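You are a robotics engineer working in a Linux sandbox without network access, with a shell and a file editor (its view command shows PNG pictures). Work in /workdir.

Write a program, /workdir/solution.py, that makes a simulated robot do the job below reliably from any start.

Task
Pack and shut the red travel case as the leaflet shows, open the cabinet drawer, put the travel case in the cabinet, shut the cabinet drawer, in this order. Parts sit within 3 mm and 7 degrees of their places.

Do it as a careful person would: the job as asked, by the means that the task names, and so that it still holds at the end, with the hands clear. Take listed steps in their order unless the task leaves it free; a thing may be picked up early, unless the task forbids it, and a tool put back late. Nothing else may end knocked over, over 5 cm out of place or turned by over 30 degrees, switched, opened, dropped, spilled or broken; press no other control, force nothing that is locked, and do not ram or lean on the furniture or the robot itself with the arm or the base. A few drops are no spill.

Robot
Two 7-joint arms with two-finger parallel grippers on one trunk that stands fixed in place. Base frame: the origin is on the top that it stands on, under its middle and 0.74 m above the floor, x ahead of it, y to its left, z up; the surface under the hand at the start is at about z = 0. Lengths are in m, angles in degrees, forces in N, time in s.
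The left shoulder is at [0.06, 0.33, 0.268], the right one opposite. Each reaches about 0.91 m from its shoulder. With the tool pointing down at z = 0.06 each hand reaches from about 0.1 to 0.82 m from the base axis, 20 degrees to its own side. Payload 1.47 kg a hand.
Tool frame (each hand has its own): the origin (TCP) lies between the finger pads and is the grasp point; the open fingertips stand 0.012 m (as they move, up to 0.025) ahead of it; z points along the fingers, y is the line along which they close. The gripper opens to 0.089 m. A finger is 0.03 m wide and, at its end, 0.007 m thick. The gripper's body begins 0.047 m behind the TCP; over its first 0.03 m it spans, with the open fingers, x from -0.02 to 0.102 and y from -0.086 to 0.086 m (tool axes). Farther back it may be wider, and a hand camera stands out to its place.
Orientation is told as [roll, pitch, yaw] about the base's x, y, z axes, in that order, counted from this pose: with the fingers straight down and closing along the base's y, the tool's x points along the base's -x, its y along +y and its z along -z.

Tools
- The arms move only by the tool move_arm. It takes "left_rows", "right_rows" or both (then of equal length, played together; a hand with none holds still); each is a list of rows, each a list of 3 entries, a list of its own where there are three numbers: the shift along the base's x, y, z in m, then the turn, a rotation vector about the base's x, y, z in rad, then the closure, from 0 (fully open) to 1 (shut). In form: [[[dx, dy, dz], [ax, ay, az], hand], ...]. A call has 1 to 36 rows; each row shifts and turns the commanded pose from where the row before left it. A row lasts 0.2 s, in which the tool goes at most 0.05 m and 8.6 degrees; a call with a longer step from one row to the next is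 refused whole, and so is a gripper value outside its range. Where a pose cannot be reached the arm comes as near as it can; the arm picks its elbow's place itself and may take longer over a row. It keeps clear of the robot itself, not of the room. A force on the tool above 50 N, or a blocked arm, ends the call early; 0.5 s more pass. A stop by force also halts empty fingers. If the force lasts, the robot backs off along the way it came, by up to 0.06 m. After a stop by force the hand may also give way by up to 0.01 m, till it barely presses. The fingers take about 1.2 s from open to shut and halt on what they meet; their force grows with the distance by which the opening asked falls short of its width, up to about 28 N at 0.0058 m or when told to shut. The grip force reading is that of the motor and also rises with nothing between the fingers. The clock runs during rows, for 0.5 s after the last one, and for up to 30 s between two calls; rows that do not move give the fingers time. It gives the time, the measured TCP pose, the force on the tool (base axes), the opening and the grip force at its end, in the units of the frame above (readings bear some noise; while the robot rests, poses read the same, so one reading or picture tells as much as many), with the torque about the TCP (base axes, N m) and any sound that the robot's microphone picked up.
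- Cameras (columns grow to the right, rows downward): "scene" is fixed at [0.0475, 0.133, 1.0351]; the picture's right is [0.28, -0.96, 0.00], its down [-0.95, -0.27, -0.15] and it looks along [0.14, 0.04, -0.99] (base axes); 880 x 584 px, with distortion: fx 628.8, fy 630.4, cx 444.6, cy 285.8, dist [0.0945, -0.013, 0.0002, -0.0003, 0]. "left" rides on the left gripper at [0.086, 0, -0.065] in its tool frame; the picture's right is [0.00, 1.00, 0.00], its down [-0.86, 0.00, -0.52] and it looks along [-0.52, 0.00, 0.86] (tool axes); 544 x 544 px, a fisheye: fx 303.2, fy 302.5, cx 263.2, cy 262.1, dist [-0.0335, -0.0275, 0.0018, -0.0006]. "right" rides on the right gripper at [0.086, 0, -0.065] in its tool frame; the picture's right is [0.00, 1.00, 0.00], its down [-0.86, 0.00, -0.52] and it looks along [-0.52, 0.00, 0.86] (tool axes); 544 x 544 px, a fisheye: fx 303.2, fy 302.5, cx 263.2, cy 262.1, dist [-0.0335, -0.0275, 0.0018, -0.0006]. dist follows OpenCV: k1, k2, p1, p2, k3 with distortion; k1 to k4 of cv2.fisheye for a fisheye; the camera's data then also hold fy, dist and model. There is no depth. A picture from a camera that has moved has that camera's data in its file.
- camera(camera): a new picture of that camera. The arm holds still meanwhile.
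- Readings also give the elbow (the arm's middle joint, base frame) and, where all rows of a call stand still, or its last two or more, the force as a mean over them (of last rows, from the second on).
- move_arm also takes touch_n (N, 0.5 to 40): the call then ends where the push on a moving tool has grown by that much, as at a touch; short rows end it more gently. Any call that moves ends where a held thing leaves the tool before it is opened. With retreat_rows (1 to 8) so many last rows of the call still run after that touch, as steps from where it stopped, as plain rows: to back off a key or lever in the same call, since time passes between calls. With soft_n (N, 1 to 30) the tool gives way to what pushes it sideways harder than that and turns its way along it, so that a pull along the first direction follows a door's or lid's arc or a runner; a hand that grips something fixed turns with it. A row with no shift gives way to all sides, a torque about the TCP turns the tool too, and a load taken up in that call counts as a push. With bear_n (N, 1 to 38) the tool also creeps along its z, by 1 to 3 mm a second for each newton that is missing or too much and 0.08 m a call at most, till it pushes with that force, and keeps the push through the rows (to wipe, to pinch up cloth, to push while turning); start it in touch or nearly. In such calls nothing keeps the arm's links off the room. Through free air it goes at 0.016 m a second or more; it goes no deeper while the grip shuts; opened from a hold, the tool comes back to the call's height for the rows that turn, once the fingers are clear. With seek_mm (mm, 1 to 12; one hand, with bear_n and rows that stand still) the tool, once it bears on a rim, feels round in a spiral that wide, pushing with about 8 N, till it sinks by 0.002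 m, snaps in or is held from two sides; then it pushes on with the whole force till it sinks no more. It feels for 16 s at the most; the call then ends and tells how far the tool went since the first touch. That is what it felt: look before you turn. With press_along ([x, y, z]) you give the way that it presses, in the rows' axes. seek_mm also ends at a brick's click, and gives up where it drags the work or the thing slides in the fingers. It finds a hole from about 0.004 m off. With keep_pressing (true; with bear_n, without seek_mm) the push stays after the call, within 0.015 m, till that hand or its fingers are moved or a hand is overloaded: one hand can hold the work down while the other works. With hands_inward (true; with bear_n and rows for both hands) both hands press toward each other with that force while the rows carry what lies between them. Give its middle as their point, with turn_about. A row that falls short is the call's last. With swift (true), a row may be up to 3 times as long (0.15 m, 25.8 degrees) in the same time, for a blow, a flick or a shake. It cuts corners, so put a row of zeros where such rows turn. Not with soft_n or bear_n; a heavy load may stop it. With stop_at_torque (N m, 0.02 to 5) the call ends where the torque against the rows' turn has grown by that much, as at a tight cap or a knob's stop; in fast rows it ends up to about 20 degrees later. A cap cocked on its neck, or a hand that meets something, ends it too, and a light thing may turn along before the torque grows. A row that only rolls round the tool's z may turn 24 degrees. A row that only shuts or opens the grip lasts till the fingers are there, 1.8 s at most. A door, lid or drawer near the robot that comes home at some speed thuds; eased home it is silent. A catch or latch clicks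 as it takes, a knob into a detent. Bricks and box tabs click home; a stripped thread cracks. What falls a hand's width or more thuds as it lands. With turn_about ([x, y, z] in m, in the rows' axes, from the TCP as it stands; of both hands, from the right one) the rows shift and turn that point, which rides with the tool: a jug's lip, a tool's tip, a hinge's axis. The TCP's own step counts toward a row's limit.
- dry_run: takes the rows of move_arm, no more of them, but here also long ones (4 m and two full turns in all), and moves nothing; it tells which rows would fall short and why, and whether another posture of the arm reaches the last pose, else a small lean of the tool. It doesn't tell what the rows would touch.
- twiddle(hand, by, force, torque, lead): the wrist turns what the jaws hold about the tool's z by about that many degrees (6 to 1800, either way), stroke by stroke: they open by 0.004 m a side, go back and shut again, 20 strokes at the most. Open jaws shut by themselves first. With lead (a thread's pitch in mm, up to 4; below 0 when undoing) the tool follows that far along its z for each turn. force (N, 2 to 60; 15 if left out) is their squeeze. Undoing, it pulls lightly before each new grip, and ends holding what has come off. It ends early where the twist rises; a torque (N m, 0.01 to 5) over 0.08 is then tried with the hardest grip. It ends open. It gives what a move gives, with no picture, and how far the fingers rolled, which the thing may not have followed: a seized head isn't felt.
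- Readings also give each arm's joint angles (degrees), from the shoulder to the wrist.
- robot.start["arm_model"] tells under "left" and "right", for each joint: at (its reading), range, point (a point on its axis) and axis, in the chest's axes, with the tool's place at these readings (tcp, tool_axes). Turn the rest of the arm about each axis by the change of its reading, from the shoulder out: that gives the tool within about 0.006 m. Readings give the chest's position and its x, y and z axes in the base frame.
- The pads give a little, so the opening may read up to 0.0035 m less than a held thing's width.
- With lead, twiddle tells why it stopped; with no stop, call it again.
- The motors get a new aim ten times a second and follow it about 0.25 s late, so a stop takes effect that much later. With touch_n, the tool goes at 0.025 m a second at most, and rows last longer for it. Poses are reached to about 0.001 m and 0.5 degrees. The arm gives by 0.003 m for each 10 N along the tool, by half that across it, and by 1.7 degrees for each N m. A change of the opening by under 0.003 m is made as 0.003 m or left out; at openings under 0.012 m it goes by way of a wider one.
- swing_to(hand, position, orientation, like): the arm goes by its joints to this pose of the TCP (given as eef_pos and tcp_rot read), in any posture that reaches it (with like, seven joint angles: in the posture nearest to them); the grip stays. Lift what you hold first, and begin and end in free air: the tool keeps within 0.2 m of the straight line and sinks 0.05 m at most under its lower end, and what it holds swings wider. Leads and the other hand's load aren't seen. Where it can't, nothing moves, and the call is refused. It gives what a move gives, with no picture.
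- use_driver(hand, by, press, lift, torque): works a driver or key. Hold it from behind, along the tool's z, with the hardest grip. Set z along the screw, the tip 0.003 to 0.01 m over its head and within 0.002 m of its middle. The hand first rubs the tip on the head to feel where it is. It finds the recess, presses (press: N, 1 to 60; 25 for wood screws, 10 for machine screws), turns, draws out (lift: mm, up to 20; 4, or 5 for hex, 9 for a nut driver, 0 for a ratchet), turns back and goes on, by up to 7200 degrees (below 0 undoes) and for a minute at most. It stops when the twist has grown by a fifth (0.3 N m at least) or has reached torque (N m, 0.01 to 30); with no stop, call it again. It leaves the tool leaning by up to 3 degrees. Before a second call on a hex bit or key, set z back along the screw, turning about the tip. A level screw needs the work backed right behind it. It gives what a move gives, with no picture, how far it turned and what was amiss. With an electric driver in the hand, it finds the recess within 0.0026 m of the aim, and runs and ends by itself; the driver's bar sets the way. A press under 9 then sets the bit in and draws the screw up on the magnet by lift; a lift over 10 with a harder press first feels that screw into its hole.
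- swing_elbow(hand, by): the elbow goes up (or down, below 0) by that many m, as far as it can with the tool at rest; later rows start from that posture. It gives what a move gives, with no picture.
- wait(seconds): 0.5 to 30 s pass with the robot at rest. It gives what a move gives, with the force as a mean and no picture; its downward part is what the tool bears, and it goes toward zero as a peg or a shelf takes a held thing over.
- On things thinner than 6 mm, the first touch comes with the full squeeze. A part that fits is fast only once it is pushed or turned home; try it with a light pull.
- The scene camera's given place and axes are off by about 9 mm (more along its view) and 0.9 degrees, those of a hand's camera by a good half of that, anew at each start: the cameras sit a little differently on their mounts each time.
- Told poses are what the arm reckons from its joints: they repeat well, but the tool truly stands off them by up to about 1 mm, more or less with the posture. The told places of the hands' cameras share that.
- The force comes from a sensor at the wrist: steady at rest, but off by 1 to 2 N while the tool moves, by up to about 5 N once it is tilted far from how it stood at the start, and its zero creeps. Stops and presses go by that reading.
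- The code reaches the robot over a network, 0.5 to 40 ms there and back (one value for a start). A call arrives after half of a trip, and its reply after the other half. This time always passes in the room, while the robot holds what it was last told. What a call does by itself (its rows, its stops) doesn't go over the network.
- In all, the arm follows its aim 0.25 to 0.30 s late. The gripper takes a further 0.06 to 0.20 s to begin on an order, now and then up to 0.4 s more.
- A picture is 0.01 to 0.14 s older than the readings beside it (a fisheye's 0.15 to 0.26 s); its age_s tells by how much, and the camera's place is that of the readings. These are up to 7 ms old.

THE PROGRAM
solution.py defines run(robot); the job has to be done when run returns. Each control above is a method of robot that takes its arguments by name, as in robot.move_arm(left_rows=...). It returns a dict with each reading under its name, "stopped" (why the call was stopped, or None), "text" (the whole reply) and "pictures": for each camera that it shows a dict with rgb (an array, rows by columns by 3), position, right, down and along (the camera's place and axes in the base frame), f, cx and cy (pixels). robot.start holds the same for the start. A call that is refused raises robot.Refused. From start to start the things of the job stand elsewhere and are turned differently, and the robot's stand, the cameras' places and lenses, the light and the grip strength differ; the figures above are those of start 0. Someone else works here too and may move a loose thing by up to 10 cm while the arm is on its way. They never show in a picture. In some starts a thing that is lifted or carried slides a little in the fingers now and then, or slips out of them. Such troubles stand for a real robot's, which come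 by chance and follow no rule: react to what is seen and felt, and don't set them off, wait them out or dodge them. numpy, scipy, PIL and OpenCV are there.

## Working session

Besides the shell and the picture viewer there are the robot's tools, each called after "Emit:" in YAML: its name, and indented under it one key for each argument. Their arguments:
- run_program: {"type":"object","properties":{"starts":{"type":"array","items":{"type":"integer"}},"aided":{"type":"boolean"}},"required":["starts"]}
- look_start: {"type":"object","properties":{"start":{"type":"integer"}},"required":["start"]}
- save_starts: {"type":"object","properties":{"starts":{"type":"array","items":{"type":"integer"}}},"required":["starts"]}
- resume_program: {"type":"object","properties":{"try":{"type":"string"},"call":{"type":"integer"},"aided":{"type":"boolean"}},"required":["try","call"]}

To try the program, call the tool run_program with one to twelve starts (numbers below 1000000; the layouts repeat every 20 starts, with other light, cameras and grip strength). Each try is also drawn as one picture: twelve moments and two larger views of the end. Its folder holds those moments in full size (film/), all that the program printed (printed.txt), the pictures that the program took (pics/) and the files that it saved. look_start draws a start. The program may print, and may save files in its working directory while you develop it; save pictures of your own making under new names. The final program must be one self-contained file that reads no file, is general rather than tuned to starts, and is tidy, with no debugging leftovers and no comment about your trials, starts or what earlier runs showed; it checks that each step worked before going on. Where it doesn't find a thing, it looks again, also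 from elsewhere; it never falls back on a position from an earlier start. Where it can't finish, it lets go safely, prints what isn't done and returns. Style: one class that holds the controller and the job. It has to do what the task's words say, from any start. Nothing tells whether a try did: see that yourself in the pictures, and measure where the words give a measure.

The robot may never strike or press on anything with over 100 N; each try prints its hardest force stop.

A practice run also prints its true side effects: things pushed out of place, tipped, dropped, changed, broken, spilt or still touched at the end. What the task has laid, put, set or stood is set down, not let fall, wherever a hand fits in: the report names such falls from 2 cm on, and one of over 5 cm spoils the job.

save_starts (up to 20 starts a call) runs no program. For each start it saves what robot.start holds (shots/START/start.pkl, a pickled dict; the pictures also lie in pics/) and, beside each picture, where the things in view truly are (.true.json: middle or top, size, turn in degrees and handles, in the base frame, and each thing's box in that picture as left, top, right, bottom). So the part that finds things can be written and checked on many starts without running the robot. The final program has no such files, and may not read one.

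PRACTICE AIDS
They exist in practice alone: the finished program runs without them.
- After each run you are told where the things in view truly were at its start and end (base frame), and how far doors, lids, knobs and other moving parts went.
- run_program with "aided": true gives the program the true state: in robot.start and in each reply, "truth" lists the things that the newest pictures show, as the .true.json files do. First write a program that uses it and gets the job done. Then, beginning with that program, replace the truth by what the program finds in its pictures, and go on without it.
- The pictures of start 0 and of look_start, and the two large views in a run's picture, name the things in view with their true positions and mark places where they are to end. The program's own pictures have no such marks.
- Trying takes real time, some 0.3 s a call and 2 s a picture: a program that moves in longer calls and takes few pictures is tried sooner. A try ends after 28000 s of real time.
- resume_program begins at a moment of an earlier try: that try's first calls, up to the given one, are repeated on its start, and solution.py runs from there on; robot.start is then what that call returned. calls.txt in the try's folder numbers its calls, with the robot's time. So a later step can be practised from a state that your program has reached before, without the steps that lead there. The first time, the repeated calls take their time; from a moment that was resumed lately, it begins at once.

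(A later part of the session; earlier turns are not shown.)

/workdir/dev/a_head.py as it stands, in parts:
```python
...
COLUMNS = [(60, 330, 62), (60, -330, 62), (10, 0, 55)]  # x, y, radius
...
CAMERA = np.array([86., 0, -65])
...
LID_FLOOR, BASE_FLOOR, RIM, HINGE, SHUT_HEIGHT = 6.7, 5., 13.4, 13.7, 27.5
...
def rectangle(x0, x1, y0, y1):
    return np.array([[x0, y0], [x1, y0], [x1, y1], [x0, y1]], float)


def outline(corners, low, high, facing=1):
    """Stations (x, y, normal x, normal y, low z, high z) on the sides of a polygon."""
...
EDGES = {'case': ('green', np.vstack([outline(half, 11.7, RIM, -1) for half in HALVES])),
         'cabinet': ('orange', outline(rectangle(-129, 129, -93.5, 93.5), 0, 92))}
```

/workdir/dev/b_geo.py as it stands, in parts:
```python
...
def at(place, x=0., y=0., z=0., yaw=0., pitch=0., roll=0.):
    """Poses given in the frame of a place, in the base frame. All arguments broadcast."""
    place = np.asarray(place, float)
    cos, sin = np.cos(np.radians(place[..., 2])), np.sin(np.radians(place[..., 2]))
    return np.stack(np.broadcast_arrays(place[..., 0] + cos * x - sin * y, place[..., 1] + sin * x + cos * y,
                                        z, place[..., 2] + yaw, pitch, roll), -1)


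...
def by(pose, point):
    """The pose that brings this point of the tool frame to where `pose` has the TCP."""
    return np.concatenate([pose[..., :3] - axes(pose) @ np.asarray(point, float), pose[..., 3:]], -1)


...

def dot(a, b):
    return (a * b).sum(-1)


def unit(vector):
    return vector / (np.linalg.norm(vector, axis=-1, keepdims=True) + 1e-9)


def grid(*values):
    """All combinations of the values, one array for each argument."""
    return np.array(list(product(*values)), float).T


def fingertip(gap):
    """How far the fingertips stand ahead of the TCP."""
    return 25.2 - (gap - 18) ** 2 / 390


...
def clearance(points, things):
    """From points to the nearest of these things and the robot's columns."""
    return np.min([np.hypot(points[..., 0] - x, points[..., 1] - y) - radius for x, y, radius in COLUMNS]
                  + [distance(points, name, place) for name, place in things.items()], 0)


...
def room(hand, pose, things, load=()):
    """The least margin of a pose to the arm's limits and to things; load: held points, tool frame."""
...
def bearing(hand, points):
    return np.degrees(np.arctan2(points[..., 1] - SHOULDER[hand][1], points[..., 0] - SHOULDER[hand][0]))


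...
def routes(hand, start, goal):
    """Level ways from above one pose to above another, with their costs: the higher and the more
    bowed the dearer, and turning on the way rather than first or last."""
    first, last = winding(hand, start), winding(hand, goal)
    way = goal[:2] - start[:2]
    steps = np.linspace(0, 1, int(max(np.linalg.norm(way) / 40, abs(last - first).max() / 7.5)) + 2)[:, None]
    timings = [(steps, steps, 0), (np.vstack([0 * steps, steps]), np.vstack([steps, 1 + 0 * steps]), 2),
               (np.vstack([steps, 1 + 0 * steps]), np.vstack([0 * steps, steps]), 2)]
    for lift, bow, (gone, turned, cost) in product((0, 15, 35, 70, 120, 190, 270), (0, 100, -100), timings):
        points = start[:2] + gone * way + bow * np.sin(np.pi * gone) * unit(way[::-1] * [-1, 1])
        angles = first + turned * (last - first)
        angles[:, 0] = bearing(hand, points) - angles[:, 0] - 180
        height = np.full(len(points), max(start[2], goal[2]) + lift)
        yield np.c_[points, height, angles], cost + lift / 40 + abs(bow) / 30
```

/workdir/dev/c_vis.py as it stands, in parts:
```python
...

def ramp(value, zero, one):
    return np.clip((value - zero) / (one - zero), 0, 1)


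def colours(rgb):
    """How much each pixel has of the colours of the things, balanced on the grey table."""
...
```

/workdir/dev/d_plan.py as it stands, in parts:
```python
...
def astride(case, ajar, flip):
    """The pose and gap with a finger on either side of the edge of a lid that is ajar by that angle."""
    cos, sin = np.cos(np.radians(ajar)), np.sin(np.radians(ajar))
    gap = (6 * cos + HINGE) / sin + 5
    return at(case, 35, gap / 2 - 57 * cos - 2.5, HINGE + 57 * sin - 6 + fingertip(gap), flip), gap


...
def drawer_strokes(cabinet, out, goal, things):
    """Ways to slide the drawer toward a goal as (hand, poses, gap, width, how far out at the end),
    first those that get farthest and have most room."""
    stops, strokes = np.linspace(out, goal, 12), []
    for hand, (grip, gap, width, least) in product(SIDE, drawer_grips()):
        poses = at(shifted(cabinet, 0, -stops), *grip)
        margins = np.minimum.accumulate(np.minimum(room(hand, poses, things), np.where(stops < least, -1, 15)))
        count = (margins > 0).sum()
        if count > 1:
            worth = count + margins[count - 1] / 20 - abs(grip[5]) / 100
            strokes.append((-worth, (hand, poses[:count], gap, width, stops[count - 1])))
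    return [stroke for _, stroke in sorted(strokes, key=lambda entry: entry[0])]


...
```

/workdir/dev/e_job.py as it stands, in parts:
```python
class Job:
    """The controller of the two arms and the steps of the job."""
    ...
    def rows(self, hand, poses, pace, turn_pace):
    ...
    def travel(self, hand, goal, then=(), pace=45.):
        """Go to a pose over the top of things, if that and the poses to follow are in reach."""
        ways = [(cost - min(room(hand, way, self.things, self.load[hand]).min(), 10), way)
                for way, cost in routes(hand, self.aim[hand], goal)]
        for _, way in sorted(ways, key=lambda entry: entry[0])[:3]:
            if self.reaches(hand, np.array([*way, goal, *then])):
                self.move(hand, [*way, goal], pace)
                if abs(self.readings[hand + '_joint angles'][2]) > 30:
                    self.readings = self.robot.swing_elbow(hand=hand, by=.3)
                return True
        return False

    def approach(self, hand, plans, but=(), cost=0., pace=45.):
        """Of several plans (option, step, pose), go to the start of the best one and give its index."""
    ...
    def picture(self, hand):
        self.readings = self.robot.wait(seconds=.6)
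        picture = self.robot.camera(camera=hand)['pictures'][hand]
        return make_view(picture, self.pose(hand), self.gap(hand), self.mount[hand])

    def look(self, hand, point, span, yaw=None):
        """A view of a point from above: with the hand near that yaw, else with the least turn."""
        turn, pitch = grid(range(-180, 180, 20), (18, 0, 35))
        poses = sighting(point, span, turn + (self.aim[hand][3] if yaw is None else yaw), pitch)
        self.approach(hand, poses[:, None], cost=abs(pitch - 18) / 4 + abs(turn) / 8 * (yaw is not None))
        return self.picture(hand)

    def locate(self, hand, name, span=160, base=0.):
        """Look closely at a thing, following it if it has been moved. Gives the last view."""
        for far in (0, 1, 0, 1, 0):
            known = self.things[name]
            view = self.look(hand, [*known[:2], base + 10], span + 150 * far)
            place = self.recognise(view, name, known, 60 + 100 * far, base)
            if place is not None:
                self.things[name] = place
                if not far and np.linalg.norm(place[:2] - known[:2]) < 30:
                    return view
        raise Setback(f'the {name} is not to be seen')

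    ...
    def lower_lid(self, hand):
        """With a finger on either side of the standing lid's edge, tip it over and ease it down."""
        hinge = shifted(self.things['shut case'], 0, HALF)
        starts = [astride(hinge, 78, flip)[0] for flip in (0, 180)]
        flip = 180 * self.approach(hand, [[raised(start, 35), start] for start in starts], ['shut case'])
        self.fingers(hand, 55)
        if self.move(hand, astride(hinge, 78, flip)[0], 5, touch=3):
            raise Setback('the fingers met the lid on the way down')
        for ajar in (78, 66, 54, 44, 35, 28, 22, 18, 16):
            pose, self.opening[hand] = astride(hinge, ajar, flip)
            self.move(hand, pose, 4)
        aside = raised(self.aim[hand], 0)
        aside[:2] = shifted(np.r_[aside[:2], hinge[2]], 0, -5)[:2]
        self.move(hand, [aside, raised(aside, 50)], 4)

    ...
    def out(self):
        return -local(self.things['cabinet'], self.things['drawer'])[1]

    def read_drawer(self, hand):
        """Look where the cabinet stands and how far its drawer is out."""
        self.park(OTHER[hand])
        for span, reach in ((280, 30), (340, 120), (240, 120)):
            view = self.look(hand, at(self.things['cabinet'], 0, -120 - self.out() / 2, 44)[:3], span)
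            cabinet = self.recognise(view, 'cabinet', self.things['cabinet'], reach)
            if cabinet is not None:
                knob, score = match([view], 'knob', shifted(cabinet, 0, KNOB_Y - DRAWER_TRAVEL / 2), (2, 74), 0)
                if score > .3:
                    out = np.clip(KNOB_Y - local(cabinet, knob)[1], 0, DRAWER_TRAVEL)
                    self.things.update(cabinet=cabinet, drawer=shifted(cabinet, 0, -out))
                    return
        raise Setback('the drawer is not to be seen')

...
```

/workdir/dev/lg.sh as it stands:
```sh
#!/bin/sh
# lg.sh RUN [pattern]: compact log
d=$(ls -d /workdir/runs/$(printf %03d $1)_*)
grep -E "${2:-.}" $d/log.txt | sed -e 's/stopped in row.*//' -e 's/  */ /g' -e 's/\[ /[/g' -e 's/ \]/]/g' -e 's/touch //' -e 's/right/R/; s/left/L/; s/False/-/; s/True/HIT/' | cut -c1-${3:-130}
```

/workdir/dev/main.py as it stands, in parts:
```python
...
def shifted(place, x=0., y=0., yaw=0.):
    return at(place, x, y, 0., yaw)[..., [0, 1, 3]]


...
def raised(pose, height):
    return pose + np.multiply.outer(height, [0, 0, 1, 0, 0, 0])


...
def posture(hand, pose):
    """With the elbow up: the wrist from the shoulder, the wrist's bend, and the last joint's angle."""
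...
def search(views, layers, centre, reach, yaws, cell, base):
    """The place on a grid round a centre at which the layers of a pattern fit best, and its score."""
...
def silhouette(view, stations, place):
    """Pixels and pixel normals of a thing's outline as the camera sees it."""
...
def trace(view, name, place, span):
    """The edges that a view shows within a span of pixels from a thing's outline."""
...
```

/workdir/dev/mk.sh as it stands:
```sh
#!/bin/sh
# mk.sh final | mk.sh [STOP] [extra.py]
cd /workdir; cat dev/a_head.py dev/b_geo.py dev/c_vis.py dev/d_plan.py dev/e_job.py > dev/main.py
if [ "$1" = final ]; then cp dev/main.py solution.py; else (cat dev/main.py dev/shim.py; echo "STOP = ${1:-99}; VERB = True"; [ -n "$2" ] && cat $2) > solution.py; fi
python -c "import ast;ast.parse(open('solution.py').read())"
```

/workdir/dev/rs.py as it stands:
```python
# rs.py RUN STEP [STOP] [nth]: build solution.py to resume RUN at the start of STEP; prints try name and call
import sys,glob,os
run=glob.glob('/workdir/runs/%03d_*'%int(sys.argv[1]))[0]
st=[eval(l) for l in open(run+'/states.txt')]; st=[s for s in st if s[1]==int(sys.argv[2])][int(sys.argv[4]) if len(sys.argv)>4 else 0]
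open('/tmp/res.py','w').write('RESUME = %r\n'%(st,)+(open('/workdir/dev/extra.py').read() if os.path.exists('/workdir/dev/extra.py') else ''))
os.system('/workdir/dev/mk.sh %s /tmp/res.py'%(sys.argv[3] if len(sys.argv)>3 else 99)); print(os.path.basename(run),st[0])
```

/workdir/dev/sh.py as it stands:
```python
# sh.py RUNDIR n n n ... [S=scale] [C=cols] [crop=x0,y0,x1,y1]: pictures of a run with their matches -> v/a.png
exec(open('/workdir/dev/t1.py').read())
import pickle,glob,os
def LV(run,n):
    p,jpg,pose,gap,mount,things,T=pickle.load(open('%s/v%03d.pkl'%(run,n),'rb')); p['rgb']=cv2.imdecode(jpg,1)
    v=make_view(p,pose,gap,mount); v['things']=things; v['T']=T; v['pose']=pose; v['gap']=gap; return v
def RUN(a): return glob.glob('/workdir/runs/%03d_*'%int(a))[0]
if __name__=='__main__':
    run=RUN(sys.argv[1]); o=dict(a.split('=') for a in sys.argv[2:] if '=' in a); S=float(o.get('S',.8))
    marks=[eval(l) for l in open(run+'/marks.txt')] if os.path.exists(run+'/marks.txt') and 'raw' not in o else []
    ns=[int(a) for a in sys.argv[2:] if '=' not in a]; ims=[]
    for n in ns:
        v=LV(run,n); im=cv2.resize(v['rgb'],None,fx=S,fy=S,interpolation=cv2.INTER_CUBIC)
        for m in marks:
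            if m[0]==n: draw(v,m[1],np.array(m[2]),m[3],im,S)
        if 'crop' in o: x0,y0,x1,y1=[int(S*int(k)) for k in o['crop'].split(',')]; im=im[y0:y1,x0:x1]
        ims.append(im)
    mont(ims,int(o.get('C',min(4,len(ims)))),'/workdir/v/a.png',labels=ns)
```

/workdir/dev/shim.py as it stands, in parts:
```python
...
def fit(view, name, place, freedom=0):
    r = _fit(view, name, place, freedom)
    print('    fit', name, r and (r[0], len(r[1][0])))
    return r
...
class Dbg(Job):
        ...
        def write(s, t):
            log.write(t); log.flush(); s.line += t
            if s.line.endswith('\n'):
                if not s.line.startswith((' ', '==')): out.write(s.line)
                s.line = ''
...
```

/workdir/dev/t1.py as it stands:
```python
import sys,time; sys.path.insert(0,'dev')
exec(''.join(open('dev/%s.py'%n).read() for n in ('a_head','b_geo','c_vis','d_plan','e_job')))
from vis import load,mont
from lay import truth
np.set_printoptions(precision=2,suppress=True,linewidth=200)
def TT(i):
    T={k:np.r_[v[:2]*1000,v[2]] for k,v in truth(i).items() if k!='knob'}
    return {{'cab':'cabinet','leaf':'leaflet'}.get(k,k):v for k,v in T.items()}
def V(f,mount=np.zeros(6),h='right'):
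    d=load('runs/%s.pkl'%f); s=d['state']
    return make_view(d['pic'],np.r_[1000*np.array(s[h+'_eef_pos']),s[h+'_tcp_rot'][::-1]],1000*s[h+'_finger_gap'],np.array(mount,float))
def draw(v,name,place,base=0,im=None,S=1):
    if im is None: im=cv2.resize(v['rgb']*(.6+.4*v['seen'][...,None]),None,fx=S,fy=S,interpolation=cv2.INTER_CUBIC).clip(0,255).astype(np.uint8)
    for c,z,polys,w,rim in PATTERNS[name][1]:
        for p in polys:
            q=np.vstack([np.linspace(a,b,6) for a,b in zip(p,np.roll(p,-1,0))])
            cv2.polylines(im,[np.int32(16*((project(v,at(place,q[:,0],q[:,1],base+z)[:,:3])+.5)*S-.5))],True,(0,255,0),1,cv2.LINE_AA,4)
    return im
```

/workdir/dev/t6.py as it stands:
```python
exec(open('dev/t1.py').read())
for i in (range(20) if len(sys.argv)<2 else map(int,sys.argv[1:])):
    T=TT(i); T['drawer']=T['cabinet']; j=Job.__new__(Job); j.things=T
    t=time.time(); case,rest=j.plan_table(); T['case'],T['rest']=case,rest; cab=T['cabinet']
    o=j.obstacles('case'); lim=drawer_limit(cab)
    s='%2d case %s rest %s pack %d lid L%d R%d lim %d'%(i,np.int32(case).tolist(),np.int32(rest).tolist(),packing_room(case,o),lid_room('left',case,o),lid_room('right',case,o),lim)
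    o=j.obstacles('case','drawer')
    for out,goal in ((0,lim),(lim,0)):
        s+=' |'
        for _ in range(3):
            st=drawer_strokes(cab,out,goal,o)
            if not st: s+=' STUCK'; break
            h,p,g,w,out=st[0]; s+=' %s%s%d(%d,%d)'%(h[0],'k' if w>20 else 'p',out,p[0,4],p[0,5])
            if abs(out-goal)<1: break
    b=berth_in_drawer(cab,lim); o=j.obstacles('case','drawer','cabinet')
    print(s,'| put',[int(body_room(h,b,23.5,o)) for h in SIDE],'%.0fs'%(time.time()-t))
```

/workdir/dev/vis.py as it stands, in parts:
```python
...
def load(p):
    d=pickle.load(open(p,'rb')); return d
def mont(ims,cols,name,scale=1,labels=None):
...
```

```bash
cd /workdir && python - <<'E'
exec(open('dev/sh.py').read().split("if __name__")[0])
v=LV(RUN(28),9); S=1.8
im=cv2.resize(v['rgb'],None,fx=S,fy=S,interpolation=cv2.INTER_CUBIC)
p,e=fit(v,'cabinet',np.array([413.3,291.6,-80]))
for m in e[1]: cv2.circle(im,tuple(np.int32((m+.5)*S)),2,(0,255,0),-1)
for m in silhouette(v,EDGES['cabinet'][1],np.array([416,288,-80.]))[0]: cv2.circle(im,tuple(np.int32((m+.5)*S)),1,(0,0,255),-1)
draw(v,'knob',shifted(np.array([416,288,-80.]),0,-111),0,im,S)
cv2.imwrite('v/a.png',im[200:850,:,::-1]); print(p, v['T']['one drawer cabinet'], v['T']['cabinet drawer'])
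E
```

```text
[410.21 291.14 -79.6 ] {'name': 'one drawer cabinet', 'centre': [0.416, 0.288, 0.046], 'size': [0.258, 0.187, 0.092], 'yaw': -80.0, 'tilt': 0, 'foot_top_z': [0.0, 0.092]} {'name': 'cabinet drawer', 'centre': [0.388, 0.283, 0.034], 'handles': [[0.308, 0.268, 0.044]], 'moves': 'slides', 'axis': [-0.98, -0.18, 0.0], 'now': 0.0, 'shut_open': [0.0, 0.135]}
```

View /workdir/v/a.png

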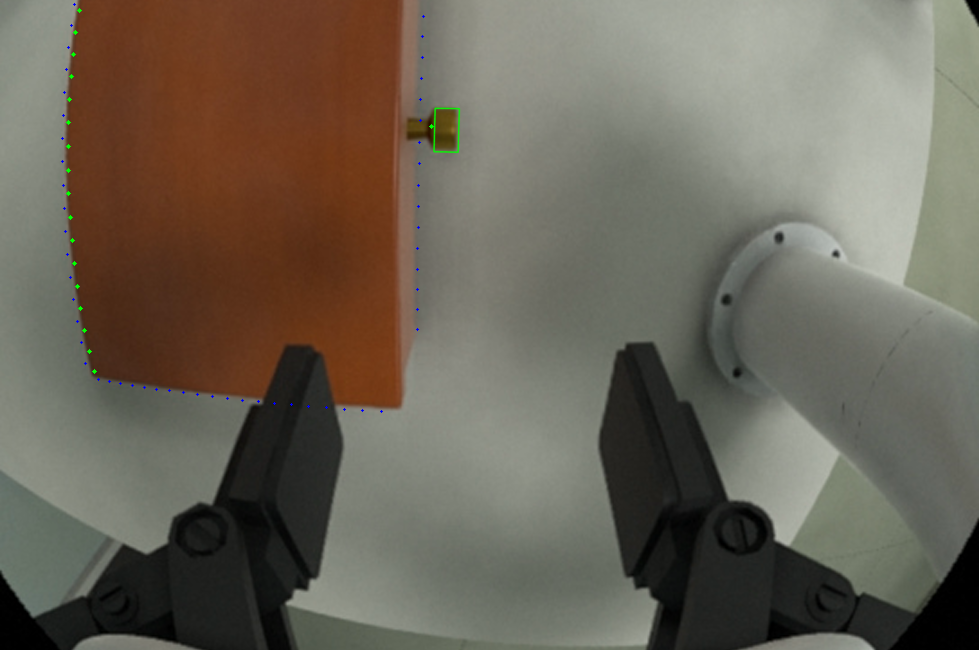

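```bash
cd /workdir && cat > dev/extra.py <<'E'
def run(robot):
    j = Job(robot); print(robot.start['right_joint angles'], robot.start['right_elbow'], robot.start['left_elbow'], robot.start['left_joint angles'])
    for m in robot.start['arm_model']['right']['joints'] if 'arm_model' in robot.start else []: print(m['range'])
    a = j.aim['right']; print(a, posture('right', a))
    for poses in ([raised(a, z) for z in range(20, 220, 20)], [a + np.array([10, -15, 0, 0, 0, 0]) * k for k in range(1, 10)]):
        print(robot.dry_run(right_rows=j.rows('right', poses, np.inf, np.inf))['text'][:700])
E
python dev/rs.py 28 13 99 1; rm dev/extra.py
```

```text
028_start13 511
```

Emit:
resume_program:
  try: "028_start13"
  call: 511

```text
start 13: the program crashed; ended at 739 s after 0 calls; force stops 0; side effects: none; picture: runs/029_start13/film.png
truly, at the start (base frame, m): travel case middle [0.217, -0.016, 0.007], turned 0.0 degrees; knurled cuticle pusher middle [0.36, -0.211, 0.02], turned -95.0 degrees; brass ear pick middle [0.456, -0.22, 0.02], turned -95.0 degrees; pocket nail file middle [0.392, -0.214, 0.02], turned -95.0 degrees; fingernail clipper middle [0.328, -0.208, 0.021], turned -95.0 degrees; slant tweezers middle [0.488, -0.222, 0.021], turned -95.0 degrees; toenail clipper middle [0.424, -0.217, 0.022], turned -95.0 degrees; cabinet drawer middle [0.388, 0.283, 0.034], slid to 0.0 (shut 0.0, open 0.135); one drawer cabinet middle [0.416, 0.288, 0.046], turned -80.0 degrees; tool rest middle [0.408, -0.215, 0.009], turned -95.0 degrees; travel case lid middle [0.217, 0.042, 0.004], turned to 180.0 degrees (shut 0.0, open 180.0); knurled cuticle pusher elastic middle [0.195, 0.058, 0.009], slid to -0.0 (shut 0.0, open 0.004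); brass ear pick elastic middle [0.195, 0.042, 0.009], slid to -0.0 (shut 0.0, open 0.004); manicure leaflet middle [0.643, -0.111, 0.133], turned -95.0 degrees; pocket nail file elastic middle [0.195, 0.025, 0.009], slid to -0.0 (shut 0.0, open 0.004); toenail clipper elastic middle [0.195, -0.032, 0.008], slid to -0.0 (shut 0.0, open 0.004)
truly, at the end (base frame, m): travel case middle [0.318, -0.009, 0.007], turned -137.0 degrees; knurled cuticle pusher middle [0.323, 0.02, 0.018], turned -133.0 degrees; brass ear pick middle [0.334, 0.007, 0.018], turned -135.0 degrees; pocket nail file middle [0.344, -0.006, 0.018], turned -137.0 degrees; fingernail clipper middle [0.346, -0.005, 0.008], turned -137.0 degrees; slant tweezers middle [0.334, 0.005, 0.007], turned -137.0 degrees; cabinet drawer middle [0.255, 0.258, 0.034], slid to 0.135 (shut 0.0, open 0.135); cabinet top [0.262, 0.26, 0.023], turned -80.0 degrees; one drawer cabinet middle [0.416, 0.288, 0.046], turned -80.0 degrees; travel case lid middle [0.318, -0.009, 0.023], turned to -0.0 degrees (shut 0.0, open 180.0)
truly, parts that move: cabinet drawer slides from 0 (shut) to 135 (open) mm: 0 at the start, 0 to 135 on the way, 135 at the end; travel case lid turns from 0 (shut) to 180 (open) degrees: 180 at the start, -0 to 180 on the way, -0 at the end; knurled cuticle pusher elastic slides from 0 (shut) to 4 (open) mm: -0 at the start, -0 to 0.3 on the way, 0.3 at the end; brass ear pick elastic slides from 0 (shut) to 4 (open) mm: -0 at the start, -0 to 0.3 on the way, 0.3 at the end; pocket nail file elastic slides from 0 (shut) to 4 (open) mm: -0 at the start, -0 to 0.3 on the way, 0.3 at the end; toenail clipper elastic slides from 0 (shut) to 4 (open) mm: -0 at the start, -0 to 0.5 on the way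, 0.5 at the end; slant tweezers elastic slides from 0 (shut) to 4 (open) mm: -0 at the start, -0 to 0.5 on the way, 0.4 at the end; fingernail clipper elastic slides from 0 (shut) to 4 (open) mm: 0.5 at the start, 0.5 to 0.6 on the way, 0.5 at the end
[63.2, 17.2, 19.8, 125.5, -67.1, 22.7, -54.2] [0.105, -0.2019, 0.533] [-0.0729, 0.292, 0.5319] [-25.8, -36.4, -27.3, 133.2, -15.8, 80.6, 16.4]
Traceback (most recent call last):
  File "solution.py", line 1269, in run
    for m in robot.start['arm_model']['right']['joints'] if 'arm_model' in robot.start else []: print(m['range'])
             ~~~~~~~~~~~~~~~~~~~~~~~~~~~~~~~~~^^^^^^^^^^
KeyError: 'joints'
```

```bash
cd /workdir && sed -i "/arm_model/d" solution.py && python - <<'E'
import pickle
d=pickle.load(open('/workdir/shots/0/start.pkl','rb')); m=d['arm_model']['right']
print({k:(v['range'] if isinstance(v,dict) and 'range' in v else '') for k,v in m.items()})
E
```

```text
{'at': '', 'range': '', 'point': '', 'axis': '', 'slides': '', 'tcp': '', 'tool_axes': ''}
```

Emit:
resume_program:
  try: "028_start13"
  call: 511

```text
start 13: the program ran to its end; ended at 739 s after 2 calls; force stops 0; side effects: none; picture: runs/030_start13/film.png
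truly, at the start (base frame, m): travel case middle [0.217, -0.016, 0.007], turned 0.0 degrees; knurled cuticle pusher middle [0.36, -0.211, 0.02], turned -95.0 degrees; brass ear pick middle [0.456, -0.22, 0.02], turned -95.0 degrees; pocket nail file middle [0.392, -0.214, 0.02], turned -95.0 degrees; fingernail clipper middle [0.328, -0.208, 0.021], turned -95.0 degrees; slant tweezers middle [0.488, -0.222, 0.021], turned -95.0 degrees; toenail clipper middle [0.424, -0.217, 0.022], turned -95.0 degrees; cabinet drawer middle [0.388, 0.283, 0.034], slid to 0.0 (shut 0.0, open 0.135); one drawer cabinet middle [0.416, 0.288, 0.046], turned -80.0 degrees; tool rest middle [0.408, -0.215, 0.009], turned -95.0 degrees; travel case lid middle [0.217, 0.042, 0.004], turned to 180.0 degrees (shut 0.0, open 180.0); knurled cuticle pusher elastic middle [0.195, 0.058, 0.009], slid to -0.0 (shut 0.0, open 0.004); brass ear pick elastic middle [0.195, 0.042, 0.009], slid to -0.0 (shut 0.0, open 0.004); manicure leaflet middle [0.643, -0.111, 0.133], turned -95.0 degrees; pocket nail file elastic middle [0.195, 0.025, 0.009], slid to -0.0 (shut 0.0, open 0.004); toenail clipper elastic middle [0.195, -0.032, 0.008], slid to -0.0 (shut 0.0, open 0.004)
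truly, at the end (base frame, m): travel case middle [0.318, -0.009, 0.007], turned -137.0 degrees; cabinet drawer middle [0.255, 0.258, 0.034], slid to 0.135 (shut 0.0, open 0.135); cabinet top [0.262, 0.26, 0.023], turned -80.0 degrees; one drawer cabinet middle [0.416, 0.288, 0.046], turned -80.0 degrees; travel case lid middle [0.318, -0.009, 0.023], turned to -0.0 degrees (shut 0.0, open 180.0)
truly, parts that move: cabinet drawer slides from 0 (shut) to 135 (open) mm: 0 at the start, 0 to 135 on the way, 135 at the end; travel case lid turns from 0 (shut) to 180 (open) degrees: 180 at the start, -0 to 180 on the way, -0 at the end; knurled cuticle pusher elastic slides from 0 (shut) to 4 (open) mm: -0 at the start, -0 to -0 on the way, -0 at the end; brass ear pick elastic slides from 0 (shut) to 4 (open) mm: -0 at the start, -0 to -0 on the way, -0 at the end; pocket nail file elastic slides from 0 (shut) to 4 (open) mm: -0 at the start, -0 to -0 on the way, -0 at the end; toenail clipper elastic slides from 0 (shut) to 4 (open) mm: -0 at the start, -0 to -0 on the way, -0 at the end
[63.2, 17.2, 19.8, 125.5, -67.1, 22.7, -54.2] [0.105, -0.2019, 0.533] [-0.0729, 0.292, 0.5319] [-25.8, -36.4, -27.3, 133.2, -15.8, 80.6, 16.4]
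[142.7 220.7 104.2  10.3 -25.2  20.2] (array([ 48.4, 390.7,  35.9]), np.float64(20.79011207456427), np.float64(-67.89692890255492))
right hand would fall short: row 1, 2, 3, 4, 5, 6, 7, 8, 9, 10 (row 1: the arm would meet the other arm; short by 0.02 m and 0.0 degrees; no clear posture reaches the last pose from here)
every row is in reach
```

```bash
cd /workdir && python - <<'E'
s=open('dev/b_geo.py').read()
s=s.replace("""    return np.min([np.hypot(points[..., 0] - x, points[..., 1] - y) - radius for x, y, radius in COLUMNS]
""","""    shoulder = 15 * ramp(points[..., 2], 110, 150)
    return np.min([np.hypot(points[..., 0] - x, points[..., 1] - y) - radius - shoulder for x, y, radius in COLUMNS]
""")
s=s.replace("def dot(a, b):","def ramp(value, zero, one):\n    return np.clip((value - zero) / (one - zero), 0, 1)\n\n\ndef dot(a, b):")
old=s[s.index('    """Level ways from above'):s.index("    first, last = winding")]
s=s.replace(old,'''    """Ways that rise from one pose, go level and sink to another, with their costs: dearer if they
    go higher or lower than the higher end, are bowed, or turn first or last instead of on the way."""
''')
old=s[s.index("    for lift, bow, (gone"):]
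s=s.replace(old,'''    low, high = sorted((start[2], goal[2]))
    heights = np.r_[high + np.array([0, 15, 35, 70, 120, 190, 270]), np.arange(low, high - 30, 50)]
    for height, bow, (gone, turned, cost) in product(heights, (0, 100, -100), timings):
        points = start[:2] + gone * way + bow * np.sin(np.pi * gone) * unit(way[::-1] * [-1, 1])
        angles = first + turned * (last - first)
        angles[:, 0] = bearing(hand, points) - angles[:, 0] - 180
        up, down = (raised(end, np.arange(45, height - end[2], 45)) for end in (start, goal))
        yield (np.vstack([up, np.c_[points, np.full(len(points), height), angles], down[::-1]]),
               cost + abs(height - high) / 40 + abs(bow) / 30)
''')
open('dev/b_geo.py','w').write(s)
s=open('dev/c_vis.py').read()
s=s.replace("def ramp(value, zero, one):\n    return np.clip((value - zero) / (one - zero), 0, 1)\n\n\n","")
open('dev/c_vis.py','w').write(s)
s=open('dev/e_job.py').read()
s=s.replace("""        ways = [(cost - min(room(hand, way, self.things, self.load[hand]).min(), 10), way)
                for way, cost in routes(hand, self.aim[hand], goal)]
        for _, way in sorted(ways, key=lambda entry: entry[0])[:3]:
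""","""        ways = []
        for way, cost in routes(hand, self.aim[hand], goal):
            lack = np.maximum(10 - room(hand, way, self.things, self.load[hand]), 0)
            if lack.max() < 22:
                ways.append((cost + lack.max() + lack.mean(), way))
        for _, way in sorted(ways, key=lambda entry: entry[0])[:5]:
""")
old=s[s.index("    def look(self"):s.index("    def locate(self")]
s=s.replace(old,'''    def look(self, hand, point, span):
        """A view from straight above a point, with little turning of the hand."""
        turn, pitch = grid(range(-180, 180, 20), (18, 6, 30))
        poses = by(at([*point[:2], self.aim[hand][3]], 0, 0, point[2] + span, turn, pitch), CAMERA)
        self.approach(hand, poses[:, None], cost=abs(pitch - 18) / 4)
        return self.picture(hand)

''')
s=s.replace("0, -120 - self.out() / 2, 44)[:3], span)","0, -85, 44)[:3], span)").replace("((280, 30), (340, 120), (240, 120))","((290, 30), (350, 120), (250, 120))")
s=s.replace("for ajar in (78, 66, 54, 44, 35, 28, 22, 18, 16):","for ajar in (78, 66, 54, 44, 36, 30, 25, 21):")
open('dev/e_job.py','w').write(s)
s=open('dev/d_plan.py').read()
s=s.replace("""    gap = (6 * cos + HINGE) / sin + 5
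    return at(case, 35, gap / 2 - 57 * cos - 2.5, HINGE + 57 * sin - 6 + fingertip(gap), flip), gap""","""    gap = (10 * cos + HINGE) / sin + 4
    return at(case, 35, gap / 2 - 57 * cos - 1, HINGE + 57 * sin - 10 + fingertip(gap), flip), gap""")
s=s.replace("np.where(stops < least, -1, 15)","np.where(stops < least, -1, 25)").replace("margins[count - 1] / 20","margins[count - 1] / 30")
open('dev/d_plan.py','w').write(s)
s=open('dev/a_head.py').read()
s=s.replace("""'cabinet': ('orange', outline(rectangle(-129, 129, -93.5, 93.5), 0, 92))}""","""'cabinet': ('orange', np.array([s for s in outline(rectangle(-129, 129, -93.5, 93.5), 86, 92) if s[1] < 30]))}""")
open('dev/a_head.py','w').write(s)
E
python dev/t6.py | cut -d' ' -f1,2,11- ; python dev/rs.py 28 11
```

```text
 0 pack 30 lid L-6 R19 lim 135 | lk135(-25,-20) | lk0(-25,-20) | put [27, -12] 3s
 1 pack 24 lid L-5 R19 lim 135 | lk135(-10,20) | lk0(-10,20) | put [23, 36] 2s
 2 pack 32 lid L-4 R21 lim 135 | lk135(-25,-20) | lk0(-25,-20) | put [30, 31] 3s
 3 pack 25 lid L15 R-28 lim 135 | rk135(-10,20) | rk0(-10,20) | put [73, 50] 3s
 4 pack 22 lid L-46 R-70 lim 135 | lk135(-25,-20) | lk0(-25,-20) | put [49, 36] 3s
 5 pack 27 lid L-10 R19 lim 135 | rk135(25,-20) | rk0(25,-20) | put [61, 68] 3s
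 6 pack 31 lid L-57 R19 lim 135 | lk135(25,35) | lk0(25,35) | put [38, 46] 3s
 7 pack 23 lid L-68 R-17 lim 133 | lk133(-10,20) | lk0(-10,20) | put [18, 44] 2s
 8 pack 20 lid L-6 R19 lim 135 | lk135(-25,-35) | lk0(-25,-35) | put [43, 34] 2s
 9 pack 31 lid L-33 R-9 lim 135 | rk135(-10,0) | rk0(-10,0) | put [47, 73] 2s
10 case 22 lid L-94 R-51 lim 135 | rk135(-25,20) | rk0(-25,20) | put [42, 76] 2s
11 case 22 lid L-44 R15 lim 135 | rk135(-10,0) | rk0(-10,0) | put [40, 77] 2s
12 case 26 lid L-39 R19 lim 135 | lk135(-10,-20) | lk0(-10,-20) | put [66, 62] 2s
13 case 39 lid L-10 R19 lim 135 | rk135(-25,20) | rk0(-25,20) | put [40, 76] 2s
14 case 24 lid L-7 R16 lim 135 | rk135(10,-20) | rk0(10,-20) | put [55, 58] 2s
15 case 22 lid L-10 R14 lim 135 | rk135(-25,0) | rk0(-25,0) | put [43, 82] 2s
16 case 29 lid L3 R16 lim 120 | lk120(10,-20) | lk0(10,-20) | put [15, 41] 2s
17 case 22 lid L-203 R19 lim 135 | lk135(-10,0) | lk0(-10,0) | put [49, 61] 2s
18 case 23 lid L-64 R-66 lim 135 | rk110(-10,20) rp135(0,0) | rp61(0,0) rk0(-10,0) | put [35, 46] 2s
19 case 21 lid L-22 R4 lim 135 | rk135(-10,0) | rk0(-10,0) | put [65, 80] 3s
028_start13 426
```

Emit:
resume_program:
  try: "028_start13"
  call: 426

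```text
start 13: the program ran to its end; ended at 872 s after 190 calls; force stops 1, the hardest at 50 N; side effects: none; picture: runs/031_start13/film.png
truly, at the start (base frame, m): travel case middle [0.217, -0.016, 0.007], turned 0.0 degrees; knurled cuticle pusher middle [0.36, -0.211, 0.02], turned -95.0 degrees; brass ear pick middle [0.456, -0.22, 0.02], turned -95.0 degrees; pocket nail file middle [0.392, -0.214, 0.02], turned -95.0 degrees; fingernail clipper middle [0.328, -0.208, 0.021], turned -95.0 degrees; slant tweezers middle [0.488, -0.222, 0.021], turned -95.0 degrees; toenail clipper middle [0.424, -0.217, 0.022], turned -95.0 degrees; cabinet drawer middle [0.388, 0.283, 0.034], slid to 0.0 (shut 0.0, open 0.135); one drawer cabinet middle [0.416, 0.288, 0.046], turned -80.0 degrees; tool rest middle [0.408, -0.215, 0.009], turned -95.0 degrees; travel case lid middle [0.217, 0.042, 0.004], turned to 180.0 degrees (shut 0.0, open 180.0); knurled cuticle pusher elastic middle [0.195, 0.058, 0.009], slid to -0.0 (shut 0.0, open 0.004); brass ear pick elastic middle [0.195, 0.042, 0.009], slid to -0.0 (shut 0.0, open 0.004); manicure leaflet middle [0.643, -0.111, 0.133], turned -95.0 degrees; pocket nail file elastic middle [0.195, 0.025, 0.009], slid to -0.0 (shut 0.0, open 0.004); toenail clipper elastic middle [0.195, -0.032, 0.008], slid to -0.0 (shut 0.0, open 0.004)
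truly, at the end (base frame, m): travel case middle [0.32, -0.011, 0.007], turned -135.0 degrees; cabinet drawer middle [0.256, 0.26, 0.034], slid to 0.1345 (shut 0.0, open 0.135); cabinet top [0.263, 0.262, 0.023], turned -80.0 degrees; one drawer cabinet middle [0.417, 0.289, 0.046], turned -80.0 degrees; travel case lid middle [0.32, -0.011, 0.023], turned to -0.0 degrees (shut 0.0, open 180.0)
truly, parts that move: cabinet drawer slides from 0 (shut) to 135 (open) mm: 0 at the start, 0 to 134.5 on the way, 134.5 at the end; travel case lid turns from 0 (shut) to 180 (open) degrees: 180 at the start, -0 to 180 on the way, -0 at the end; knurled cuticle pusher elastic slides from 0 (shut) to 4 (open) mm: -0 at the start, -0 to 0.3 on the way, 0.3 at the end; brass ear pick elastic slides from 0 (shut) to 4 (open) mm: -0 at the start, -0 to 0.3 on the way, 0.3 at the end; pocket nail file elastic slides from 0 (shut) to 4 (open) mm: -0 at the start, -0 to 0.3 on the way, 0.3 at the end; toenail clipper elastic slides from 0 (shut) to 4 (open) mm: -0 at the start, -0 to 0.5 on the way, 0.5 at the end; slant tweezers elastic slides from 0 (shut) to 4 (open) mm: -0 at the start, -0 to 0.5 on the way, 0.4 at the end; fingernail clipper elastic slides from 0 (shut) to 4 (open) mm: 0.5 at the start, 0.5 to 0.6 on the way, 0.5 at the end
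open the drawer: the right arm stopped: stopped in row 27 (right hand): the force on the tool passed its limit at 50 N (the readings are from after the stop); the commanded pose is now the measured one
open the drawer: the drawer is not to be seen
open the drawer: the drawer is not to be seen
put the case in the drawer: the drawer is not to be seen
put the case in the drawer: the drawer is not to be seen
put the case in the drawer: the drawer is not to be seen
put the case in the drawer: the drawer is not to be seen
Not done: put the case in the drawer, shut the drawer, tidy up
```

```bash
cd /workdir && dev/lg.sh 31 | grep -v elbow | head -90
```

```text
== 11 shut the case call 426 t=615 real 0
 pic 1 R [285.9 25.6 142.1 133. 17.6 -0.2] j [55 2 9 129 -20 56 124] t=618
 match case [338.2 -30.4 -137.2] d [-0. 0. 0.] 0.56
 fit case (array([338.1, -30. , -137.2]), 128)
 sight_case case
 make_room_for_lid R
 pic 2 R [295.9 15. 81.7 133. 17.6 -0.2] j [54 8 8 133 -24 47 127] t=624
 match case [338.1 -30. -137.2] d [-0. 0. 0.] 0.60
 fit case (array([338.2, -30.4, -137.2]), 122)
 R - [320.4 -112. 36.1 -46.7 53.7 0.1] off [0.3 -0. 0.7] F [-2.2 -1.3 -1.] gap 12.9 
 closed R [320.2 -112.2 35.8 -46.7 53.7 0.1] gap 2.4 grip 24.8 F [-2.4 -1.1 -0.9]
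 R - [267.2 -54.4 56.4 -46.9 -48.3 -0.5] off [0.6 -0.2 0.7] F [1.2 -1.2 2.4] gap 2.4 
 R - [310.5 -52.5 84.5 -136.9 -0.5 -0.3] off [-0.1 -0.4 -0.1] F [0.2 0.1 0.1] gap 55.1 
 R - [295.6 -35.3 55.7 -136.9 -0.5 -0.2] off [0.8 -0.2 0.7] F [0.2 -0.1 -0.3] gap 48.3 ['heard: click'] 
 pic 3 R [283. -61. 141.5 -136.9 17.7 -0.2] j [74 -29 -27 162 -31 29 30] t=675
 match case [321.1 -9.4 -167.2] d [-1.7 -27. -30.] -0.09
 match shut case [320.6 -9.9 -135.7] d [-1. 2. 1.5] 0.90
 sight_case shut case
 closed R [283. -61.1 141.4 -136.9 17.7 -0.2] gap 0.0 grip 20.4 F [0.3 -0.1 -0.1]
 R - [315.7 -4.3 55.7 -135.6 -0.3 -0.3] off [0.7 -0.1 -0.2] F [0. -0.2 0.1] gap 0.0 
 R HIT [315.9 -4.6 52.2 -135.6 -0.2 -0.2] off [0.9 -0.4 5.3] F [0.2 0.1 0.6] gap 0.0 
 press_lid HIT
== 12 clear the drawer's way call 469 t=687 real 40
 pic 4 L [283.4 234. 245.4 -137.8 17.7 -0.2] j [3 -60 27 157 8 72 59] t=700
 match cabinet [415.7 290. -80.] d [-0. 2. 0.] 0.87
 fit cabinet (array([416.5, 292.1, -79.5]), 33)
 match knob [307.4 268.8 -79.5] d [3. 67. 0.] 0.41
== 13 open the drawer call 476 t=700 real 46
 pic 5 L [286.4 235.6 245.5 -137.8 17.7 -0.2] j [3 -60 27 157 8 71 59] t=704
 match cabinet [414.5 291.7 -79.5] d [0. -2. 0.] 0.87
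 fit cabinet (array([416.6, 292.4, -79.5]), 33)
 match knob [307. 269.4 -79.5] d [2.5 66.5 0.] 0.39
 R - [298. 266.3 53.4 10.8 -24.8 19.8] off [-1.6 -0.2 -0.8] F [0.1 0. -0.6] gap 45.2 
 closed R [300. 262.6 51.7 10.5 -24.7 19.4] gap 22.4 grip 27.7 F [0.4 -6.2 -0.4]
 R - [168.6 238.7 51.4 9.9 -24.9 19.5] off [4.6 -2.5 -2.8] F [3.8 -4.1 -0.6] gap 22.4 
 stroke R
 dry run fails R [149.2 222.9 137.5 10.5 -25. 20.] [373.2 229.9 245.6 -49.5 18. 0.]
 dry run fails R [149.2 222.9 137.5 10.5 -25. 20.] [373.2 229.9 245.6 -49.5 18. 0.]
 dry run fails R [149.2 222.9 137.5 10.5 -25. 20.] [373.2 229.9 245.6 -49.5 18. 0.]
 dry run fails R [149.2 222.9 137.5 10.5 -25. 20.] [373.2 229.9 245.6 -49.5 18. 0.]
 dry run fails R [149.2 222.9 137.5 10.5 -25. 20.] [354.7 219.1 245.6 -69.5 18. 0.]
 dry run fails R [149.2 222.9 137.5 10.5 -25. 20.] [354.7 219.1 245.6 -69.5 18. 0.]
 dry run fails R [149.2 222.9 137.5 10.5 -25. 20.] [354.7 219.1 245.6 -69.5 18. 0.]
 dry run fails R [149.2 222.9 137.5 10.5 -25. 20.] [354.7 219.1 245.6 -69.5 18. 0.]
 dry run fails R [149.2 222.9 137.5 10.5 -25. 20.] [333.6 215.1 245.6 -89.5 18. 0.]
 dry run fails R [149.2 222.9 137.5 10.5 -25. 20.] [333.6 215.1 245.6 -89.5 18. 0.]
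 dry run fails R [149.2 222.9 137.5 10.5 -25. 20.] [333.6 215.1 245.6 -89.5 18. 0.]
 dry run fails R [149.2 222.9 137.5 10.5 -25. 20.] [333.6 215.1 245.6 -89.5 18. 0.]
 dry run fails R [149.2 222.9 137.5 10.5 -25. 20.] [312.5 218.7 245.6 -109.5 18. 0.]
 dry run fails R [149.2 222.9 137.5 10.5 -25. 20.] [312.5 218.7 245.6 -109.5 18. 0.]
 dry run fails R [149.2 222.9 137.5 10.5 -25. 20.] [312.5 218.7 245.6 -109.5 18. 0.]
 dry run fails R [149.2 222.9 92.5 10.5 -25. 20.] [312.5 218.7 245.6 -109.5 18. 0.]
open the drawer: the R arm stopped: 
== 13 open the drawer call 510 t=743 real 73
 pic 6 L [286.8 236.2 245.8 -138. 18. 0.] j [3 -60 27 157 8 71 59] t=758
 match cabinet [414.7 292. -79.5] d [-0. -2. 0.] 0.82
 fit cabinet (array([415.1, 292.9, -79.5]), 31)
 match knob [254.2 261.2 -79.5] d [2. 14.5 0.] 0.36
 R - [294.7 198.7 88.4 -79.8 0.2 0.3] off [1.2 -0.6 -0.6] F [0.3 -0.2 0.] gap 29.6 
 closed R [293.4 198.6 89.3 -79.8 0.1 0.2] gap 11.6 grip 27.4 F [-2.3 -0.9 0.2]
 R - [212.4 184.4 89.4 -79.9 0.5 0.5] off [3.4 0.7 0.4] F [2.6 3.7 -0.1] gap 11.6 
 stroke R
 pic 7 R [321.5 215.5 245.6 -99.5 18.1 0.2] j [37 14 28 103 -2 46 -15] t=789
 match cabinet [418.1 287.4 -79.5] d [6. 2. 0.] 0.87
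 fit cabinet (array([419.7, 286.3, -80.4]), 29)
 match knob [174.8 247.4 -80.4] d [-2.5 -69.5 0.] 0.13
 pic 8 R [322. 215.2 305.2 -99.5 18.2 0.2] j [37 12 28 96 -1 55 -15] t=792
 match cabinet [418.1 287.4 -79.5] d [6. 2. 0.] 0.90
 fit cabinet (array([419.8, 286.8, -80.2]), 31)
 match knob [175.8 248.1 -80.2] d [-3.5 -68.5 0.] 0.09
 pic 9 R [321.3 215.4 205.9 -99.5 18.1 0.3] j [37 17 27 107 -4 40 -14] t=796
 match cabinet [418.1 287.4 -79.5] d [6. 2. 0.] 0.86
 fit cabinet (array([419.4, 286.4, -80.4]), 29)
 match knob [173.5 247.4 -80.4] d [-2.5 -70.5 0.] 0.20
open the drawer: the drawer is not to be seen
== 13 open the drawer call 541 t=796 real 97
 pic 10 L [285.8 237. 245.2 -138. 17.8 0.2] j [3 -61 26 158 8 71 58] t=809
 match cabinet [413.5 290.6 -79.5] d [2. -2. 0.] 0.88
 fit cabinet (array([415.9, 293.3, -79.5]), 33)
 match knob [166.7 249.8 -79.5] d [-2.5 -74.5 0.] 0.00
 pic 11 L [285.5 236.6 305.2 -138. 17.8 0.2] j [1 -60 23 148 5 79 56] t=812
 match cabinet [413.5 290.6 -79.5] d [2. -2. 0.] 0.89
 fit cabinet (array([416.2, 293.2, -79.8]), 33)
 match knob [172.6 249.5 -79.8] d [0. -69. 0.] 0.30
 pic 12 L [285.6 236.3 205.6 -138. 17.8 0.2] j [4 -60 29 163 10 65 60] t=816
 match cabinet [415.1 292.9 -79.5] d [0. 0. 0.] 0.81
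 fit cabinet (array([415.9, 293.3, -79.4]), 33)
 match knob [168.7 247.3 -79.4] d [0. -73. 0.] 0.00
open the drawer: the drawer is not to be seen
== 13 open the drawer call 555 t=816 real 107
```

```bash
cd /workdir && python - <<'E'
exec(open('dev/sh.py').read().split("if __name__")[0])
ims=[];ims2=[]
for n in (5,7,11):
    v=LV(RUN(31),n); ims.append(cv2.resize(v['rgb'],(400,400))); ims2.append(cv2.resize(np.uint8(255*np.dstack([v['brass'],v['orange']*.5,.3*v['seen']])),(400,400)))
mont(ims+ims2,3,'v/a.png')
E
```

```text
(no output)
```

View /workdir/v/a.png

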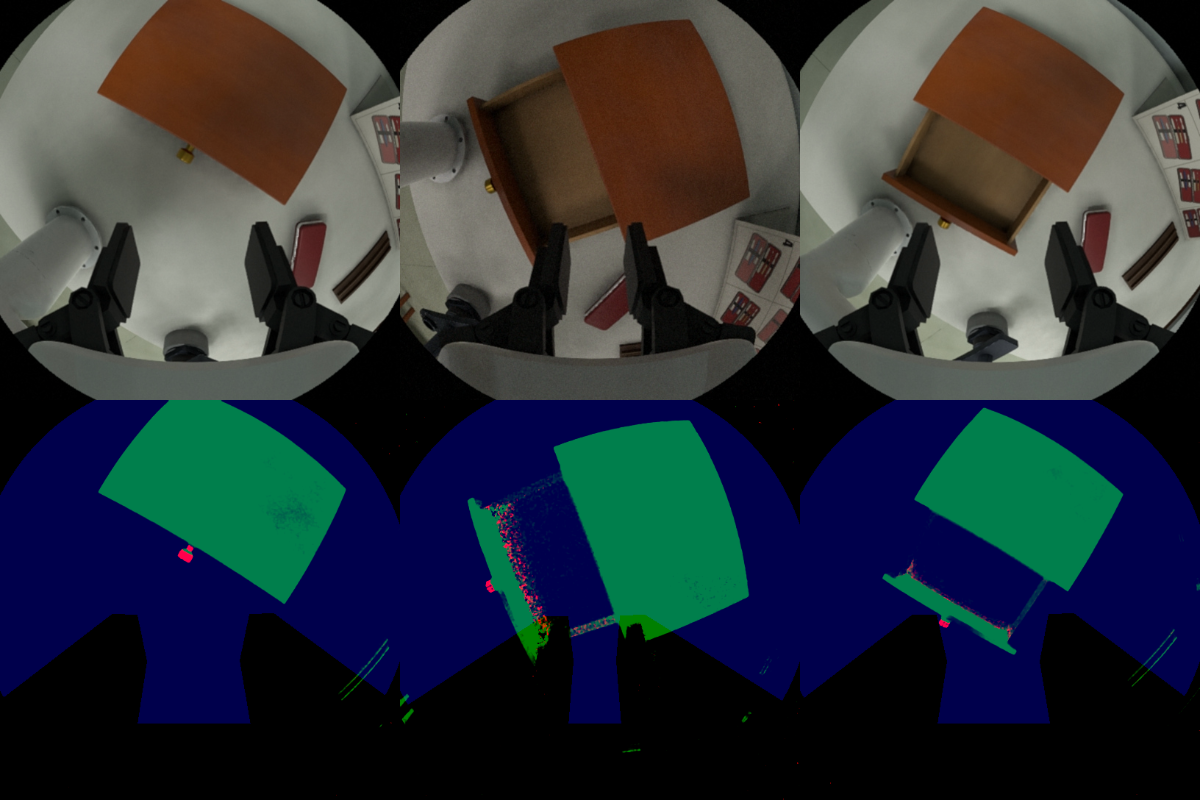

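```bash
cd /workdir && python - <<'E'
exec(open('dev/sh.py').read().split("if __name__")[0])
def meas(v,place,st,span=8):
    EDGES['x']=('orange',st); s,m,n=trace(v,'x',place,span); return s,m,n
data=[]
for r,n,pl in [(31,4,[416,288,-80]),(31,7,[417,289,-80]),(31,8,[417,289,-80]),(31,9,[417,289,-80]),(31,11,[417,289,-80]),(31,12,[417,289,-80])]:
    v=LV(RUN(r),n); pl=np.array(pl,float); st=outline(rectangle(-127,127,-92,92),92,92)
    s,m,nn=meas(v,pl,st)
    def f(q):
        t=s.copy(); t[:,0]+=q[3]*t[:,2]; t[:,1]+=q[4]*t[:,3]
        return dot(silhouette(v,t,pl+q[:3])[0]-m,nn)
    R=least_squares(f,np.zeros(5),loss='cauchy',f_scale=.5); print(r,n,len(s),'cam z %.0f'%v['origin'][2],R.x[:3],'half',R.x[3:]+[127,92],np.median(abs(R.fun)).round(2))
    # panel
    if n>5:
        d=shifted(pl+R.x[:3],0,-134.5); st=outline(rectangle(-121,121,-89,-60),77,77)[:20]
        s,m,nn=meas(v,d,st); R=least_squares(lambda q:dot(silhouette(v,s,shifted(d,0,q[0]))[0]-m,nn),[0.],loss='cauchy'); print('   panel dy',R.x,len(s))
E
```

```text
31 4 69 cam z 333 [-1.7   0.62  0.44] half [126.03  90.76] 0.1
31 7 70 cam z 333 [ 0.63 -0.18 -0.36] half [126.23  91.83] 0.19
   panel dy [4.25] 16
31 8 73 cam z 393 [ 0.8  -0.02 -0.32] half [126.27  92.04] 0.13
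   panel dy [3.89] 17
31 9 68 cam z 294 [ 0.4  -0.24 -0.33] half [126.32  92.  ] 0.17
   panel dy [4.69] 15
31 11 80 cam z 393 [-2.19  0.87  0.05] half [125.95  91.33] 0.13
   panel dy [4.27] 16
31 12 63 cam z 293 [-3.04  0.58  0.22] half [125.88  90.98] 0.18
   panel dy [5.55] 13
```

```bash
cd /workdir && cat > dev/extra.py <<'E'
def run(robot):
    import re
    j = Job(robot); f = open('log.txt', 'w')
    for name, c, azs in (('left col', (60, 330), (-25, -65)), ('pole', (10, 0), (0, 50))):
      for az in azs:
        for z in (55, 150, 250, 330):
            out = []
            for yaw, pitch in ((0, 0), (0, 18), (-90, 0), (-160, 0), (0, -25)):
                r = np.arange(260, 85, -5.)
                poses = at([*c, az], r, 0, z, yaw, pitch)
                way = next(routes('right', j.aim['right'], poses[0]))[0][::3]
                poses = np.vstack([way, poses])[:36]
                t = robot.dry_run(right_rows=j.rows('right', poses, np.inf, np.inf))['text']
                m = re.search(r'short: row (\d+).*?: (.*?);', t)
                if not m: out.append('ok%d' % room('right', poses[-1], {})); continue
                k = int(m[1]) - 1
                out.append('way' if k < len(way) else '%d/%d/%s' % (r[k - len(way)], room('right', poses[k], {}), m[2].split()[-1][:5]))
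            print(name, az, z, out, file=f)
E
python dev/rs.py 24 2; rm dev/extra.py
```

```text
024_start13 40
```

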